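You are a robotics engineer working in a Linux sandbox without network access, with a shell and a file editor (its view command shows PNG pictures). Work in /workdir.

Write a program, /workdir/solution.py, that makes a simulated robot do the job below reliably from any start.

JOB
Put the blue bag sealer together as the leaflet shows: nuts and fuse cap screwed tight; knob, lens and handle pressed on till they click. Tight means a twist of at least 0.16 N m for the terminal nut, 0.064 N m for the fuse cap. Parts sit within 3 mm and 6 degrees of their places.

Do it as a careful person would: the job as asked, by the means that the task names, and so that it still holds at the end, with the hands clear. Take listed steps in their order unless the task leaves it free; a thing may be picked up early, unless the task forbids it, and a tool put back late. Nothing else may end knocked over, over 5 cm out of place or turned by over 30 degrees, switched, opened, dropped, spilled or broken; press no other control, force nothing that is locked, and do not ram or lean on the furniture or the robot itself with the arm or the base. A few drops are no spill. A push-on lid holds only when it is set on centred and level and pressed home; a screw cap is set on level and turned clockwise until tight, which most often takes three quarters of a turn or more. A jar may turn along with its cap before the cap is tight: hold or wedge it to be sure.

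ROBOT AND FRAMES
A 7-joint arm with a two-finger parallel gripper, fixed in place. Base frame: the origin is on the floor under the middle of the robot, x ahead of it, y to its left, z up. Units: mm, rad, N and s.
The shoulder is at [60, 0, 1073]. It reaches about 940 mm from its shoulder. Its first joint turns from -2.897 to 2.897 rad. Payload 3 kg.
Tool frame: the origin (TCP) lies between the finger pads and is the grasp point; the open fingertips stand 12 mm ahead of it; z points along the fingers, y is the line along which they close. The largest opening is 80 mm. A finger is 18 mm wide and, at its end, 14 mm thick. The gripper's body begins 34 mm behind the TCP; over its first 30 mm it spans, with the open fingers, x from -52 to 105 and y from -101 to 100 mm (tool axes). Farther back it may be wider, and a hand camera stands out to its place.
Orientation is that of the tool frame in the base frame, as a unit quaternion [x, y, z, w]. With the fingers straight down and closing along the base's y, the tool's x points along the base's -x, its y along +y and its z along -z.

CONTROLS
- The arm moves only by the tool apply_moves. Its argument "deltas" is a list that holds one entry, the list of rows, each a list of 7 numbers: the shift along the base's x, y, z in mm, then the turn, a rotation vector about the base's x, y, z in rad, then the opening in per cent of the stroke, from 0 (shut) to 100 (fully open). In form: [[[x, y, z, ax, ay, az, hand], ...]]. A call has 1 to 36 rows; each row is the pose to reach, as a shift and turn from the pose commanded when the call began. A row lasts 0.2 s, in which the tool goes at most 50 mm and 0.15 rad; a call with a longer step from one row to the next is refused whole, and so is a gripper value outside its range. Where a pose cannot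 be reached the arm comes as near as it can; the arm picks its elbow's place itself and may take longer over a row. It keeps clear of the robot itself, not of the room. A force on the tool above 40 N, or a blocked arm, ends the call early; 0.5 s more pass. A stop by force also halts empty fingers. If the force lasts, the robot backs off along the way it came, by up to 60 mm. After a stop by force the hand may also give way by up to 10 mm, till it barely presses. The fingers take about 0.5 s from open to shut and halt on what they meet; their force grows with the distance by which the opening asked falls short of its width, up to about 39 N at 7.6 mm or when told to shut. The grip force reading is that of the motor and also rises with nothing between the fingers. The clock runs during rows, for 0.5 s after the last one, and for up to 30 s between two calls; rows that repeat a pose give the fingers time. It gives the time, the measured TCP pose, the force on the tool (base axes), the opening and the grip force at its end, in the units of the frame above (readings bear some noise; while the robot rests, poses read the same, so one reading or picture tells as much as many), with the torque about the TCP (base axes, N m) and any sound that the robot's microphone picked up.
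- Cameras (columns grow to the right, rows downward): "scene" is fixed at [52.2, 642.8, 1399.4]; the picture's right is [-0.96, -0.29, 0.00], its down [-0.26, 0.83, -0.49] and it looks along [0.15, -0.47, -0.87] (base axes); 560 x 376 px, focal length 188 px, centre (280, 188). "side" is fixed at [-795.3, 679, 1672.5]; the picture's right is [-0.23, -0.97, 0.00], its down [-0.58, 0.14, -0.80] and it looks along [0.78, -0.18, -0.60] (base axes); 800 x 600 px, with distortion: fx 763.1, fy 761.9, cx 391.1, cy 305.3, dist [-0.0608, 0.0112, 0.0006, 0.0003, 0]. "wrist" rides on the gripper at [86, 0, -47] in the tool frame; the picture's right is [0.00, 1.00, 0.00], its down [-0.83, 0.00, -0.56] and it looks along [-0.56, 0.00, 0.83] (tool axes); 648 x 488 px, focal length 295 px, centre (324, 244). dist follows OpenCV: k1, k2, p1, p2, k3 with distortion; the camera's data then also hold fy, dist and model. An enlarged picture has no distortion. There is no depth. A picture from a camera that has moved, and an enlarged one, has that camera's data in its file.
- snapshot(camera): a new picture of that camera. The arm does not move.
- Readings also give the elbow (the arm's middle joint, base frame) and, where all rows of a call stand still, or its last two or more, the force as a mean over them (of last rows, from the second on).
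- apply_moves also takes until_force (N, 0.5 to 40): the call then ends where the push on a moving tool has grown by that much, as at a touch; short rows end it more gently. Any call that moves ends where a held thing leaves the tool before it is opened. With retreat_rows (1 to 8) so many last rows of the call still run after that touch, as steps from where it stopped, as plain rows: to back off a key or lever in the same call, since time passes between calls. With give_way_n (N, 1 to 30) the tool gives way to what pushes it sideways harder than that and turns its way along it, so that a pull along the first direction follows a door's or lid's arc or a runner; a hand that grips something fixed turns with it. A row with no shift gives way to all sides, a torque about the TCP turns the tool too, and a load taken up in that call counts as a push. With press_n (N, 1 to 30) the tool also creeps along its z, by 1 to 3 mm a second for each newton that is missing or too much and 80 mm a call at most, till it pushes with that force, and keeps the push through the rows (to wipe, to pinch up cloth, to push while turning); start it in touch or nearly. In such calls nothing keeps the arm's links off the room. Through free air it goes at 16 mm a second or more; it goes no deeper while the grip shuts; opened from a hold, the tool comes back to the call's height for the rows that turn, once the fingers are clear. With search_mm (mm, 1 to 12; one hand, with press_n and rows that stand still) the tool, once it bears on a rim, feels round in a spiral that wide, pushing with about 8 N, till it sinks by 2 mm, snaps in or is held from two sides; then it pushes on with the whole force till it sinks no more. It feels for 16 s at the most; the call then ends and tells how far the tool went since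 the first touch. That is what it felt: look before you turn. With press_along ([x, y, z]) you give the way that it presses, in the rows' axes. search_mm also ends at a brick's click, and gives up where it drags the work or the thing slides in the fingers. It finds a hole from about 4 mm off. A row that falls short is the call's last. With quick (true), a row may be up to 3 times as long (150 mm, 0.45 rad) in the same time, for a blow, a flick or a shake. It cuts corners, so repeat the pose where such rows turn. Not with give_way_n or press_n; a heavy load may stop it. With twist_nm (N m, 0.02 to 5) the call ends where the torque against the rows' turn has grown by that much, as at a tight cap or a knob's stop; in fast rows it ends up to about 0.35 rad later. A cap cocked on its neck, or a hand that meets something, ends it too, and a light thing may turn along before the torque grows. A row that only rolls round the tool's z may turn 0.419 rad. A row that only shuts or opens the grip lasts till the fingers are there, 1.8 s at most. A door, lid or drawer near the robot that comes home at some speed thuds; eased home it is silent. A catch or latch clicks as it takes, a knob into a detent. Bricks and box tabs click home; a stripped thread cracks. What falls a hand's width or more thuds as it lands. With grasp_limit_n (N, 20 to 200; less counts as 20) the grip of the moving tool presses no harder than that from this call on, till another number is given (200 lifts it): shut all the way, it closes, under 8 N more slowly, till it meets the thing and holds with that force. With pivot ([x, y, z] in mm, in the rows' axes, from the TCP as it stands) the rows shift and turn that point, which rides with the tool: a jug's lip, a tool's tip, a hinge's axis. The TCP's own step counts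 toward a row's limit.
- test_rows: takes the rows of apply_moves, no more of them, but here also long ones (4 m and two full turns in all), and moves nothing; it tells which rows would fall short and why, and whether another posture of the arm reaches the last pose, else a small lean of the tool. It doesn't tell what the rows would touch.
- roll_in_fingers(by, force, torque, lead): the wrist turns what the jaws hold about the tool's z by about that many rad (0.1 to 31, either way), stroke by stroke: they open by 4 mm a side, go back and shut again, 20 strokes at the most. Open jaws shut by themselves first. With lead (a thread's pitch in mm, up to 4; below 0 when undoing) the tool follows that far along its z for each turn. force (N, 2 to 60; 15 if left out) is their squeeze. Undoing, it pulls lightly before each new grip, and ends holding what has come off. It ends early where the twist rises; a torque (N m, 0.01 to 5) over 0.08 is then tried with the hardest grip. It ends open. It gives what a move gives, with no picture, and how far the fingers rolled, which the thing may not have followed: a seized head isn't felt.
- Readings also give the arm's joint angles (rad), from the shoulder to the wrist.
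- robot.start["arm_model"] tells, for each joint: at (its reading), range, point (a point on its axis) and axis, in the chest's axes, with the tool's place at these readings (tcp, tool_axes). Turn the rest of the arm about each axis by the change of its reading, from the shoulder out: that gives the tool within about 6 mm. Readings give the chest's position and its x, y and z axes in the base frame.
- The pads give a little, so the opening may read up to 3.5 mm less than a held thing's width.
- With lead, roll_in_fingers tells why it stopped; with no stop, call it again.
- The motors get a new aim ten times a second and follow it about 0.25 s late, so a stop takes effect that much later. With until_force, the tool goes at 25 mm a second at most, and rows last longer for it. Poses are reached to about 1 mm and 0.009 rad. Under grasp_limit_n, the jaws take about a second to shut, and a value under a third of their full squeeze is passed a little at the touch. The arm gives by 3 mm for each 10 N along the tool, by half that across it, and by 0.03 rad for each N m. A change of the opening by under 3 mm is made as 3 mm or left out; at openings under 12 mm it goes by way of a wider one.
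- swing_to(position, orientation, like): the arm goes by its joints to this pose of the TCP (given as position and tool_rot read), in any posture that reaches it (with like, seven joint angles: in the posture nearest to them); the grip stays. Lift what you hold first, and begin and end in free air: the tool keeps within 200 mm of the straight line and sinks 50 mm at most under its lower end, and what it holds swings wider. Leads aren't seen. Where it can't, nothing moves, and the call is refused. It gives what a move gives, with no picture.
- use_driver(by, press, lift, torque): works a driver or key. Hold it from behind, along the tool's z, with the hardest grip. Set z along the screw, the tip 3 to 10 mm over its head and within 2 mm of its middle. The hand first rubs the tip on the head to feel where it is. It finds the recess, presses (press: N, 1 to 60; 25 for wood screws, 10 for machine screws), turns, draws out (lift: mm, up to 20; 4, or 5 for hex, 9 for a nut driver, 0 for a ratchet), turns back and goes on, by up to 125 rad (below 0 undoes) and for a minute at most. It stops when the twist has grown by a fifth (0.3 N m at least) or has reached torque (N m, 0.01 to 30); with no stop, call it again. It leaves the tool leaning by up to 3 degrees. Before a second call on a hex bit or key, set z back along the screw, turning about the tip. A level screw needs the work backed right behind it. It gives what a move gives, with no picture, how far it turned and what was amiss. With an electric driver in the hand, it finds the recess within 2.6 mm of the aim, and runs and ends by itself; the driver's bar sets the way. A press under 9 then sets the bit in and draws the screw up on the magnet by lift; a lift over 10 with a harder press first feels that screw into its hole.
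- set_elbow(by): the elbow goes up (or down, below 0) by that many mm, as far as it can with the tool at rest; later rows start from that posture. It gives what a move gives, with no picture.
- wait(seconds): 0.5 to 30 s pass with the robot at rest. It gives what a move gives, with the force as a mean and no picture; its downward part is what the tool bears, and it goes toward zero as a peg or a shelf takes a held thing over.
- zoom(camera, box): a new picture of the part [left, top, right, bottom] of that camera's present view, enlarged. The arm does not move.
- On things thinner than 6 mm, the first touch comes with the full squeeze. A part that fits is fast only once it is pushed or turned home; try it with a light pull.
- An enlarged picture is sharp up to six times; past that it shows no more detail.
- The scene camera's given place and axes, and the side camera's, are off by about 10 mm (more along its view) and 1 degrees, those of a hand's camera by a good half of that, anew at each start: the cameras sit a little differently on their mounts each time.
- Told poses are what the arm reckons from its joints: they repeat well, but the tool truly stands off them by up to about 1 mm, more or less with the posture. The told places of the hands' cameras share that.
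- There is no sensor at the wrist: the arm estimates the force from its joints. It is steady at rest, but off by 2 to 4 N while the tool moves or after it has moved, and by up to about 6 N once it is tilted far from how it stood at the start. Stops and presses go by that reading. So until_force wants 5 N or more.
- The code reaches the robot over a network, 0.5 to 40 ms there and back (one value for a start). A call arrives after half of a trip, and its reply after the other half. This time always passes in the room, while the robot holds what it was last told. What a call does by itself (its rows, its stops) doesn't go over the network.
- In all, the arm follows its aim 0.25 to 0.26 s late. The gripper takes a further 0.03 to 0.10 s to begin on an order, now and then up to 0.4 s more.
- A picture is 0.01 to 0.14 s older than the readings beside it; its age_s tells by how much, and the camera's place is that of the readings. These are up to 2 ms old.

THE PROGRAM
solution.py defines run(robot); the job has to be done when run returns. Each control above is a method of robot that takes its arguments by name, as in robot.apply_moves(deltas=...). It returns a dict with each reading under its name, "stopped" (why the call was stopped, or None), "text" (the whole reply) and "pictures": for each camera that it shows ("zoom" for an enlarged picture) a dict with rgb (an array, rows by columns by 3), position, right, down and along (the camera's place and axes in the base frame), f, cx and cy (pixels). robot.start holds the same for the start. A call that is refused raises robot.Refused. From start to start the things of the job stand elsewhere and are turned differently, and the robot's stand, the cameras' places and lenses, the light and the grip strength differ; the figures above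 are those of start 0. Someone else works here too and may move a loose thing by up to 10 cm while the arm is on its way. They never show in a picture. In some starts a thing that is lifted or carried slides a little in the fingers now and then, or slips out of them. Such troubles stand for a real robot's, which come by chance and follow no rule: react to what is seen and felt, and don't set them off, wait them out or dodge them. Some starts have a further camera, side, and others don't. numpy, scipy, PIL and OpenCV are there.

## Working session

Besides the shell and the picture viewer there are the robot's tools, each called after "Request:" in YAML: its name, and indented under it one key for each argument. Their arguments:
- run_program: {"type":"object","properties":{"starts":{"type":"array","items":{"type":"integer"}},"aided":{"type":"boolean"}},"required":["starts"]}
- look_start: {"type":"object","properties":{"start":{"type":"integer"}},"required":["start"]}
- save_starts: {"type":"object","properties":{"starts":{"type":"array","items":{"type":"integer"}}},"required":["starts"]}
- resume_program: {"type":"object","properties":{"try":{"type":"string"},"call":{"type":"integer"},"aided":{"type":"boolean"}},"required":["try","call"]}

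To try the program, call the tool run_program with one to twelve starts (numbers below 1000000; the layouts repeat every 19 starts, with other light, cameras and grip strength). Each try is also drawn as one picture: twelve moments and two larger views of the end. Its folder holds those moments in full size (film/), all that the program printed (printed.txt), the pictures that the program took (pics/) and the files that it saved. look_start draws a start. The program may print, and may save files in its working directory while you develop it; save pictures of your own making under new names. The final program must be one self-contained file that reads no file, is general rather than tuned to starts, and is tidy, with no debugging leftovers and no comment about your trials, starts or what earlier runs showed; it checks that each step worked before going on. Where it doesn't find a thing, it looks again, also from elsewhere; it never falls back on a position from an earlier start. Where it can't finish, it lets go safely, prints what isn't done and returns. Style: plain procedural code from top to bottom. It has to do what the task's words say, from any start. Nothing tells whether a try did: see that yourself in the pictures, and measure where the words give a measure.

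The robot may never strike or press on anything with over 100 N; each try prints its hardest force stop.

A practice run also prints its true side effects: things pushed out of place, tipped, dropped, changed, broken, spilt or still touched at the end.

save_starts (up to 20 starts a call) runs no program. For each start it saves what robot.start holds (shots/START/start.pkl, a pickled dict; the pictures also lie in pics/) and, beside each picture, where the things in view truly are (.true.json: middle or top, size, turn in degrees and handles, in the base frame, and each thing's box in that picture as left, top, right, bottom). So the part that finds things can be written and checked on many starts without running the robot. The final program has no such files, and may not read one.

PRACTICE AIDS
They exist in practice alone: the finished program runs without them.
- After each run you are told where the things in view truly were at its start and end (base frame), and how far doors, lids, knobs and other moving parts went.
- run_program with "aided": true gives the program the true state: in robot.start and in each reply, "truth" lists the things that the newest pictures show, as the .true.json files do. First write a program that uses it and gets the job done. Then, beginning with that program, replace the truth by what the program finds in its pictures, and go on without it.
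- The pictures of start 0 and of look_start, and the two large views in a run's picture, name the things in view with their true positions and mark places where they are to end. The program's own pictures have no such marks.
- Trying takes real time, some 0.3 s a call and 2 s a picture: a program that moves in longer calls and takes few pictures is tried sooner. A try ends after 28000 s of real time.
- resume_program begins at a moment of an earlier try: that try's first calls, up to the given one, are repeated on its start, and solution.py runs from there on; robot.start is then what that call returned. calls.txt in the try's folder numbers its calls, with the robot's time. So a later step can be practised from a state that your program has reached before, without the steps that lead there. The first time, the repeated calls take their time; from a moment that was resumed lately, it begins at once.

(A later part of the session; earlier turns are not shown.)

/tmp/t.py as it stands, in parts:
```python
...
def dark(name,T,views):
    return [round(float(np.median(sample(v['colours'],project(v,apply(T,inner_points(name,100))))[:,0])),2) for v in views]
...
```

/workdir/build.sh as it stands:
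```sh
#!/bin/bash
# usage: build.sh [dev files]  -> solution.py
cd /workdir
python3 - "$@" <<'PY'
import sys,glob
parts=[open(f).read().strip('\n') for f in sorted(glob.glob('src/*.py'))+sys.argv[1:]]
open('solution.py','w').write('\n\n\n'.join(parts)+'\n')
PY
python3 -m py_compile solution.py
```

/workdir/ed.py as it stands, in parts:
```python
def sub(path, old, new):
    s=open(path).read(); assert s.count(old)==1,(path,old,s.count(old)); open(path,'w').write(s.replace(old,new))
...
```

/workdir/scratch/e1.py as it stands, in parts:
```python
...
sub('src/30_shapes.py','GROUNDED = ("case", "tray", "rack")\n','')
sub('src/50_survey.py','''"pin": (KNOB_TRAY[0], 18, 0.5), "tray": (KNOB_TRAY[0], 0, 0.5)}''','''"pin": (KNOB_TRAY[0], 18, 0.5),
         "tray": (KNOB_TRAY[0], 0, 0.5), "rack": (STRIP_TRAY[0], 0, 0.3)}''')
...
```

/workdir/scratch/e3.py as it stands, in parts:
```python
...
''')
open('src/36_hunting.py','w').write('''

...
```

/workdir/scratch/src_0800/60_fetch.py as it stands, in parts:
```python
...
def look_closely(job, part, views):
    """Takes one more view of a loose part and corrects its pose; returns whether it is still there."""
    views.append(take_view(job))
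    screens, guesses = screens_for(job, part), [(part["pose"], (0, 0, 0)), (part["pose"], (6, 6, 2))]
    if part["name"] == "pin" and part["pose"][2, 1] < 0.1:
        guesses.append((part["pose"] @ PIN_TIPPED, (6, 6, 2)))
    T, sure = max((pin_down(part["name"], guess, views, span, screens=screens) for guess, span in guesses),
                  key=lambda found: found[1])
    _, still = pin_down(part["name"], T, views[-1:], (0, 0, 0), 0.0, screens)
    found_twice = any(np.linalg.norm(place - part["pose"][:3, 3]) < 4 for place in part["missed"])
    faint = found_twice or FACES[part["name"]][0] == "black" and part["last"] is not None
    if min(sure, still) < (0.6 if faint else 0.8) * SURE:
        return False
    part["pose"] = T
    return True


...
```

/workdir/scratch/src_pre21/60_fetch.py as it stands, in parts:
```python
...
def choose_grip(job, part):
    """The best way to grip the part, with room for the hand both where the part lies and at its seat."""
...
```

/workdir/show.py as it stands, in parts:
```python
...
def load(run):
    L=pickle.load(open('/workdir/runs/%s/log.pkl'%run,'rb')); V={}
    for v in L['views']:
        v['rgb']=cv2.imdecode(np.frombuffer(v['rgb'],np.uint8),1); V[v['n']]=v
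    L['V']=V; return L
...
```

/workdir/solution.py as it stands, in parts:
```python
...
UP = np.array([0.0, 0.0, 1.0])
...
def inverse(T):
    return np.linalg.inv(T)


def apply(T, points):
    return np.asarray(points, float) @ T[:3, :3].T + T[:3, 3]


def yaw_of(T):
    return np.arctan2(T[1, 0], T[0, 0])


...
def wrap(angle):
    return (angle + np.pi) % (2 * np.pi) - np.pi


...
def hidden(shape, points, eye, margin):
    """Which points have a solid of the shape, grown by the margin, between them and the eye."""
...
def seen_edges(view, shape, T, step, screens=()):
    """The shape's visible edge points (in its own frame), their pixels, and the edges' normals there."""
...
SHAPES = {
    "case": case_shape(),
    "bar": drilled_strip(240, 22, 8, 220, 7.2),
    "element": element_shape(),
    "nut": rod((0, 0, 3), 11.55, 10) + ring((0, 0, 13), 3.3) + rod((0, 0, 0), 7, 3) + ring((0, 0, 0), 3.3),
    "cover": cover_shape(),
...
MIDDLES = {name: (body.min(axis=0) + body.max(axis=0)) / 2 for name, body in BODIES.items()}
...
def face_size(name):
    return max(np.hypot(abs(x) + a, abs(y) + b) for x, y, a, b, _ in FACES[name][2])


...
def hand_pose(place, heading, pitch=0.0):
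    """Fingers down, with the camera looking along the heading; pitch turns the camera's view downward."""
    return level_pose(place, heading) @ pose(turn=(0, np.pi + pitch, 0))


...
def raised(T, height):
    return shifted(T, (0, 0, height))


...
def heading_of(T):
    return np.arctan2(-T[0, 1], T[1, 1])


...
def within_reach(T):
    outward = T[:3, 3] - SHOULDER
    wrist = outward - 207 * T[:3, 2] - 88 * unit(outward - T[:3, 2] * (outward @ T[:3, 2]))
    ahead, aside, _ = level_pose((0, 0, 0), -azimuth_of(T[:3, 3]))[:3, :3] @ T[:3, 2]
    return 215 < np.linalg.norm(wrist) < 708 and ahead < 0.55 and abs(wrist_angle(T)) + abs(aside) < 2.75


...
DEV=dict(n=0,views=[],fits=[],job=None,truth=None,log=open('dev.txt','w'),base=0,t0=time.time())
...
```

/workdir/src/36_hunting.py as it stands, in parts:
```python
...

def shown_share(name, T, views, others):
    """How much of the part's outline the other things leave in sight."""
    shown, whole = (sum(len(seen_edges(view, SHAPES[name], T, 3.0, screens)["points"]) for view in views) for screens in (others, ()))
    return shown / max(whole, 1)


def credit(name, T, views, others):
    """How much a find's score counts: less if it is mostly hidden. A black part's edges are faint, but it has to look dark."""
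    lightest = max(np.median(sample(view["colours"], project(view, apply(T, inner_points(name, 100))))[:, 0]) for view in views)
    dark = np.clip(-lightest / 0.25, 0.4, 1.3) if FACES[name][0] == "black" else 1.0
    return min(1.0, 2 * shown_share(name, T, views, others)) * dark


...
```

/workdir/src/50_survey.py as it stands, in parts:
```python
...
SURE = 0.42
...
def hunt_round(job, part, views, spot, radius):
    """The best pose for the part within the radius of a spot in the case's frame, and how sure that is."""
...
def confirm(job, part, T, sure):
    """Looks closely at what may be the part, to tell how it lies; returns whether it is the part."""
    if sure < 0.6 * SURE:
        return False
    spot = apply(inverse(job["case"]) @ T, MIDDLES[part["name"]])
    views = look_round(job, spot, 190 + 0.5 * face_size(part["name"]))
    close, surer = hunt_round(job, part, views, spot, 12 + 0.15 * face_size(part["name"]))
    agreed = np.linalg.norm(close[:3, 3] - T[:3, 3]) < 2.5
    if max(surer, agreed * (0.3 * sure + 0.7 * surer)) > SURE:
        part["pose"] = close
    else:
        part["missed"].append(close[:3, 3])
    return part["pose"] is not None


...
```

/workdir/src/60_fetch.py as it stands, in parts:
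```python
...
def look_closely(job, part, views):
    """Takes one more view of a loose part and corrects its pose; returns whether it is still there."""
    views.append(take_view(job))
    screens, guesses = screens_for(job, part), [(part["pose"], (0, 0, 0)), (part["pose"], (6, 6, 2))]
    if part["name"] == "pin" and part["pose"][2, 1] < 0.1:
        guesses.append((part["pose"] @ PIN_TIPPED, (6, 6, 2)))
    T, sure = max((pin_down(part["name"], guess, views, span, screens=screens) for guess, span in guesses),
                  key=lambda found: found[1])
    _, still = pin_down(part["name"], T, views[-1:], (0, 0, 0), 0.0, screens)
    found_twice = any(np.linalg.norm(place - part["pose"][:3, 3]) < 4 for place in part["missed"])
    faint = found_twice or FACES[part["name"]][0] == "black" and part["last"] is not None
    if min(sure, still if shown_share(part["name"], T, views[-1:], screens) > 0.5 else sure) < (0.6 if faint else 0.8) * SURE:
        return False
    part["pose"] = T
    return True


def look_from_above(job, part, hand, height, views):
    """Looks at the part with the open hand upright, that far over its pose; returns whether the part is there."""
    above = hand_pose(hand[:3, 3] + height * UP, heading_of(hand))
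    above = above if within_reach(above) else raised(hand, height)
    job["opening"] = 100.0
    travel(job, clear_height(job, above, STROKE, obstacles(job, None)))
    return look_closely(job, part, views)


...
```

```bash
cd /workdir && show(){ awk -v pat="$2" '$0~pat{f=1} f' runs/046_start$1/dev.txt | cut -c1-175 | sed 's/  */ /g' | grep -v "held#\|case#\|TRUE" | head -$3; echo; }; show 175 "DROP fuse cap" 12; show 176 "DROP fuse cap" 12; show 177 "DROP fuse" 16; show 180 "DROP lamp" 20; show 174 "DROP fuse" 26; grep "DROP\|DONE\|TROUBLE\|END\|guard'" runs/046_start181/dev.txt | cut -c1-100
```

```text
 !! DROP fuse cap at [ 7. -78.3 107.2] call 82
== state d2 after call 82 t 180.3 real 402
 !! LOOK_FOR fuse cap
 hunt [87, 89, 91] [ 6.8 -78.6 0. ] 70 -> 0.63 [ 7.3 -78.7 1.1] [0 0 0] slant 0.00 32.3s
 hunt [93, 95, 97] [ 7.3 -78.7 14.5] 14 -> 0.40 [ 7.3 -78.6 24.5] [-3141 0 0] slant 3.14 23.5s
 hunt [87, 89, 91] [ 6.8 -78.6 0. ] 170 -> 0.51 [ 7.3 -78.7 1.1] [0 0 0] slant 0.00 44.2s
 hunt [99, 101, 103] [ 7.3 -78.7 14.5] 14 -> 0.26 [ 7.3 -78.7 24.3] [-3141 0 0] slant 3.14 19.2s
 hunt [87, 89, 91] [ 6.8 -78.6 0. ] 170 -> 0.39 [ 7.3 -78.7 1.1] [0 0 0] slant 0.00 40.0s
 hunt [105, 107, 109] [ 7.3 -78.7 14.5] 14 -> 0.19 [ 7.4 -78.8 24.9] [-3141 0 0] slant 3.14 23.4s
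 spotted [('tray', (295, -89, 0, -0.03)), ('rack', (-336, -39, 0, -0.07)), ('stand', (353, -161, 4, -0.02)), ('bar', (-342, -123, 12, -0.07)), ('element', (-339, -81, 12, -0.
 hunt [123, 125, 121] [-480 -130 0] 170 -> 0.66 [-355.2 -176.5 9.8] [-1287 -1158 -1286] slant 1.57 39.7s
 hunt [125, 121, 123] [-240 -130 0] 170 -> 0.48 [-400.5 -172.3 10.5] [-1272 -1167 -1273] slant 1.57 45.8s

 !! DROP fuse cap at [-24.8 -63.5 125. ] call 148
== state d3 after call 148 t 301.9 real 549
 !! LOOK_FOR fuse cap
 hunt [153, 155, 157] [-24.9 -63.5 0. ] 70 -> 0.52 [-13.3 -90.6 0.6] [0 0 0] slant 0.00 26.6s
 hunt [159, 161, 163] [-13.3 -90.6 14.1] 14 -> 0.26 [-13.3 -90.3 -0.9] [0 0 0] slant 0.00 22.3s
 hunt [153, 155, 157] [-24.9 -63.5 0. ] 170 -> 0.47 [ 106.6 -108.4 10.4] [-1144 -1249 -1143] slant 1.57 47.1s
 hunt [165, 167, 169] [105.4 -95. 10.4] 14 -> 0.33 [ 103.9 -108.5 38. ] [-1034 -1194 -1142] slant 1.47 33.4s
 hunt [153, 155, 157] [-24.9 -63.5 0. ] 170 -> 0.40 [-13.3 -90.6 0.6] [0 0 0] slant 0.00 50.2s
 hunt [171, 173, 175] [-13.3 -90.6 14.1] 14 -> 0.14 [-13.3 -90.3 -1. ] [0 0 0] slant 0.00 29.1s
 spotted [('tray', (308, -53, 0, -0.05)), ('rack', (-321, -64, 0, 0.03)), ('stand', (365, -126, 4, -0.02)), ('bar', (-318, -148, 12, 0.03)), ('element', (-319, -106, 12, 0.03
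 hunt [179, 177, 181] [-480 -130 0] 170 -> 0.16 [-508.4 32.6 7.7] [ -306 -1548 -302] slant 1.57 43.8s
 hunt [177, 181, 179] [-240 -130 0] 170 -> 0.17 [-395.3 -206.1 14.7] [-1164 -1237 -1163] slant 1.57 48.6s

 !! DROP fuse at [ 60.4 -76.9 109.1] call 33
== state d1 after call 33 t 91.1 real 248
 !! LOOK_FOR fuse
 hunt [38, 40, 42] [ 60.7 -76.5 0. ] 70 -> 0.79 [ 58.5 -75.5 2.5] [ -261 -1555 -258] slant 1.57 18.2s
 hunt [44, 46, 48] [ 43.3 -70.3 2.5] 12 -> 0.70 [ 58.1 -75.6 2.7] [ -258 -1555 -255] slant 1.57 27.5s
 found [ 58.1 -75.6 2.7] [ -258 -1555 -255]
 choice [11.5 0.9 16.5] !! REGRASP cost 178 lean/roll 1.33 0.00 pitch -0.24 head 1.57 swing 0.0 gap -3.8 low 0.4 14.7s
 look#50 True 0.64 0.64 0.63 [0. 0.1 0.3] [-8 0 0] at [ 57.9 -75.4 2.7] [ -264 -1555 -262]
 choice [12.5 0.3 15.8] !! REGRASP cost 178 lean/roll -1.87 -0.00 pitch -0.30 head 1.57 swing 0.0 gap -0.7 low 1.0 18.0s
 look#52 False 0.44 0.44 0.24 [0. 0. 0.] [0 0 0] at [ 57.9 -75.4 2.7] [ -264 -1555 -262]
 grip False w 79.9 force 0.1 at [ 43.2 -70.1 78.4 heading 1.57 wrist -0.90
 !! LOOK_FOR fuse
 hunt [54, 56, 58] [ 57.9 -75.4 0. ] 70 -> 0.68 [ 58.6 -75.2 2.6] [ -260 -1555 -257] slant 1.57 24.3s
 hunt [60, 62, 64] [ 43.5 -70. 2.6] 12 -> 0.73 [ 28.4 -65.4 3.2] [2040 -341 2040] slant 1.57 15.9s
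 found [ 28.4 -65.4 3.2] [2040 -341 2040]
 choice [11.6 -0.6 16.1] !! REGRASP cost 173 lean/roll -1.87 0.00 pitch -0.30 head 1.57 swing 0.0 gap -1.2 low 0.6 10.8s

 !! DROP lamp lens at [126.7 -64.9 97.3] call 33
== state d1 after call 33 t 87.3 real 234
 seat#38 inf 0.77 0.77 0.35 0.55 None
 seat#40 inf 0.76 0.76 0.35 0.50 None
 INSPECT lens False 0.77 0.77 0.35 0.55 0.76 0.76 0.35 0.50 None
 !! LOOK_FOR lamp lens
 hunt [42, 44, 46] [115. -36. 0.] 70 -> 0.62 [126.7 -63.7 2.7] [0 0 0] slant 0.00 27.1s
 hunt [48, 50, 52] [126.7 -63.7 9.3] 13 -> 0.54 [126.4 -63.6 1.1] [0 0 0] slant 0.00 22.4s
 found [126.4 -63.6 1.1] [0 0 0]
 choice [-0. -2.4 15.6] direct cost 16 lean/roll 0.30 0.00 pitch 0.30 head -1.57 swing 0.0 gap 1.6 low 2.7 53.3s
 look#55 False 0.00 0.58 0.58 [ 0. -0. 0.] [0 0 0] at [126.4 -63.6 1.1] [0 0 0]
 grip False w 80.0 force 0.1 at [126.9 -65.7 151.4 heading -1.57 wrist 2.52
 !! LOOK_FOR lamp lens
 hunt [57, 59, 61] [126.4 -63.6 0. ] 70 -> 0.54 [126. -63.6 1.6] [0 0 0] slant 0.00 24.4s
 hunt [63, 65, 67] [126. -63.6 8.2] 13 -> 0.41 [126.1 -63.4 0.9] [0 0 0] slant 0.00 21.3s
 found [126.1 -63.4 0.9] [0 0 0]
 choice [-0. -2.4 15.6] direct cost 16 lean/roll 0.30 0.00 pitch 0.30 head -1.57 swing 0.0 gap 1.5 low 2.5 55.5s
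 look#70 False 0.00 0.57 0.57 [-0. 0. -0.] [0 0 0] at [126.1 -63.4 0.9] [0 0 0]
 grip False w 80.0 force 0.1 at [126.4 -66. 151.7 heading -1.58 wrist 2.52
 !! LOOK_FOR lamp lens

 !! DROP fuse at [ 8.7 -73.2 121. ] call 97
== state d2 after call 97 t 198.2 real 365
 !! LOOK_FOR fuse
 hunt [102, 104, 106] [ 8.2 -72.2 0. ] 70 -> 0.67 [-22.2 -83.5 2.6] [-2045 -338 -2047] slant 1.57 24.1s
 hunt [108, 110, 112] [ -7. -78.4 2.7] 12 -> 0.67 [-22. -84.3 2.6] [-2031 -362 -2032] slant 1.57 23.9s
 found [-22. -84.3 2.6] [-2031 -362 -2032]
 choice [12.5 -0.3 15.8] !! REGRASP cost 182 lean/roll -1.87 0.00 pitch -0.30 head 1.57 swing 0.0 gap -2.9 low 0.9 17.2s
 look#114 True 0.74 0.74 0.73 [-0. -0.1 -0.3] [11 0 0] at [-22.2 -84.3 2.6] [-2025 -372 -2026]
 choice [12.5 -0.3 15.8] !! REGRASP cost 182 lean/roll -1.87 0.00 pitch -0.30 head 1.57 swing 0.0 gap -3.0 low 0.9 20.7s
 look#116 True 0.74 0.74 0.82 [-0.6 -0.5 0.4] [-11 0 0] at [-22.1 -83.7 2. ] [-2031 -362 -2032]
 !! SHOVE False [-22.1 -83.7 2. ] [-22.1 -83.7 2. ]
 grip False w 79.9 force 0.0 at [ -7.7 -84.8 58.1 heading 1.56 wrist -0.91
 !! LOOK_FOR fuse
 hunt [124, 126, 128] [-22.1 -83.7 0. ] 70 -> 0.44 [-83.3 -56.8 -3.4] [ 238 -993 433] slant 1.01 27.4s
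 hunt [130, 132, 134] [-95.3 -63. 5.1] 12 -> 0.76 [-79.4 -58.9 2.3] [ 164 -1564 167] slant 1.57 17.9s
 found [-79.4 -58.9 2.3] [ 164 -1564 167]
 choice [12.5 0.2 15.7] !! REGRASP cost 254 lean/roll 1.27 0.00 pitch -0.30 head 1.57 swing 0.0 gap -9.1 low 0.7 14.8s
 look#136 True 0.78 0.78 0.77 [-0. 0.4 -0.1] [20 0 0] at [-79.3 -58.5 2.3] [ 179 -1563 182]
 choice [12.5 0.1 15.7] !! REGRASP cost 254 lean/roll 1.27 0.00 pitch -0.30 head 1.57 swing 0.0 gap -9.2 low 0.7 15.3s
 look#138 True 0.79 0.79 0.83 [-1.9 0.8 0.1] [-8 0 0] at [-79.6 -57.8 0.4] [ 173 -1564 176]
 !! SHOVE False [-79.6 -57.8 0.4] [-79.6 -57.8 0.4]
 #140 apply {'until_force': 8.0} [-94.3 -65.4 40. ] F [0.4, -2.1, 0.3] w 41.6 | stopped in row 8: the force on the tool passed its limit at 40 N (the readings are from after
 #141 apply {'until_force': 8.0} [-94.1 -65.2 39. ] F [-0.4, -1.5, -0.6] w 41.6 | stopped in row 2: the force on the tool passed its limit at 40 N (the readings are from aft
 grip False w 79.9 force 0.2 at [-94.7 -71.8 81.9 heading 1.57 wrist -1.04
 choice [12. 0. 16.2] !! REGRASP cost 267 lean/roll -1.57 0.00 pitch 0.00 head 1.57 swing 0.0 gap -17.3 low 0.4 14.6s
 look#146 True 0.80 0.80 0.82 [ 0. -0.1 -0.3] [13 0 0] at [-79.3 -57.8 0.4] [ 183 -1563 187]

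  !! DROP fuse at [160.2 -65.6  63.7] call 33
  DONE fuse 375
  !! DROP fuse cap at [-20.8 -83.7 119.3] call 83
  DONE fuse cap 576
  !! DROP timer knob at [ 91.1 -68.5  96.6] call 175
  DONE timer knob 801
  !! DROP lamp lens at [126.4 -73.   95.9] call 254
  DONE lamp lens 981
END real 982
```

```bash
cd /workdir && cat > /tmp/e.py <<'E'
from ed import *
sub('src/60_fetch.py','''    if min(sure, still if shown_share(part["name"], T, views[-1:], screens) > 0.5 else sure) < (0.6 if faint else 0.8) * SURE:''','''    if min(sure, still) < (0.6 if faint else 0.8) * SURE:''')
sub('src/36_hunting.py','''def shown_share(name, T, views, others):
    """How much of the part's outline the other things leave in sight."""
    shown, whole = (sum(len(seen_edges(view, SHAPES[name], T, 3.0, screens)["points"]) for view in views) for screens in (others, ()))
    return shown / max(whole, 1)


def credit(name, T, views, others):
    """How much a find's score counts: less if it is mostly hidden. A black part's edges are faint, but it has to look dark."""
''','''def credit(name, T, views, others):
    """How much a find's score counts: less if it is mostly hidden. A black part's edges are faint, but it has to look dark."""
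    shown, whole = (sum(len(seen_edges(view, SHAPES[name], T, 3.0, screens)["points"]) for view in views) for screens in (others, ()))
''')
sub('src/36_hunting.py','''min(1.0, 2 * shown_share(name, T, views, others)) * dark''','''min(1.0, 2 * shown / max(whole, 1)) * dark''')
sub('src/60_fetch.py','''def look_from_above(job, part, hand, height, views):
    """Looks at the part with the open hand upright, that far over its pose; returns whether the part is there."""
    above = hand_pose(hand[:3, 3] + height * UP, heading_of(hand))
    above = above if within_reach(above) else raised(hand, height)
''','''def in_sight(job, part, hand):
    """Whether neither the case nor the pressure arm stands between the hand's camera and the part."""
    middle, eye = apply(part["pose"], MIDDLES[part["name"]]), (hand @ job["mount"])[:3, 3]
    return not any(hidden(SHAPES[name], apply(inverse(T), middle[None]), apply(inverse(T), eye), 2.0).any()
                   for name, T in other_things(job, part) if name in ("case", "arm"))


def look_from_above(job, part, hand, height, views):
    """Looks at the part with the open hand upright, that far over its pose; returns whether the part is there."""
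    headings = np.r_[heading_of(hand), yaw_of(job["case"]) + np.array([np.pi / 2, np.pi, 0])]
    own, *turned = (hand_pose(hand[:3, 3] + height * UP, heading) for heading in headings)
    poses = [own if within_reach(own) else raised(hand, height)] + [T for T in turned if within_reach(T)]
    above = next((T for T in poses if in_sight(job, part, T)), poses[0])
''')
sub('src/50_survey.py','''    close, surer = hunt_round(job, part, views, spot, 12 + 0.15 * face_size(part["name"]))
    agreed = np.linalg.norm(close[:3, 3] - T[:3, 3]) < 2.5
    if max(surer, agreed * (0.3 * sure + 0.7 * surer)) > SURE:
        part["pose"] = close
    else:
        part["missed"].append(close[:3, 3])
''','''    close, close_sure = hunt_round(job, part, views, spot, 12 + 0.15 * face_size(part["name"]))
    apart = np.linalg.norm(apply(inverse(job["case"]) @ close, MIDDLES[part["name"]]) - spot)
    if close_sure > SURE:
        part["pose"] = close
    elif apart < 3.5 and sure > SURE and close_sure > 0.5 * SURE:
        part["pose"] = T
    else:
        part["missed"].append(close[:3, 3])
''')
E
./py /tmp/e.py && ./build.sh && cat > /tmp/h.py <<'E'
import pickle,numpy as np,glob
exec(open('solution.py').read())
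np.set_printoptions(suppress=True,linewidth=200,precision=1)
# would in_sight alter the views of plain fetches?
bad=0;n=0
for d in sorted(glob.glob('runs/04[12]_start*')):
    for k in range(14):
        try: job=pickle.load(open(d+'/state_%d.pkl'%k,'rb'))
        except Exception: continue
        p=job['parts'][k]
        if p['pose'] is None: continue
        g=choose_grip(job,p); hand=p['pose']@g['hand']
        for h in (135,45):
            n+=1
            if not in_sight(job,p,hand_pose(hand[:3,3]+h*UP,heading_of(hand))): bad+=1; print(d,p['name'],h,apply(inverse(job['case']),p['pose'][:3,3]),wrap(heading_of(hand)-yaw_of(job['case'])))
print(bad,n)
E
time ./py /tmp/h.py; python3 /tmp/unused.py
```

```text
0 646
unused ['run']
dups []
move undefined ['turn_pace', 'pace']
lines 2203 longest 139 over120 49 over130 4
real	1m49.026s
user	1m47.859s
sys	0m0.337s
```

```bash
cd /workdir && ./build.sh && grep -c "DEV" solution.py; cp solution.py keep_clean_0830.txt
```

```text
0
```

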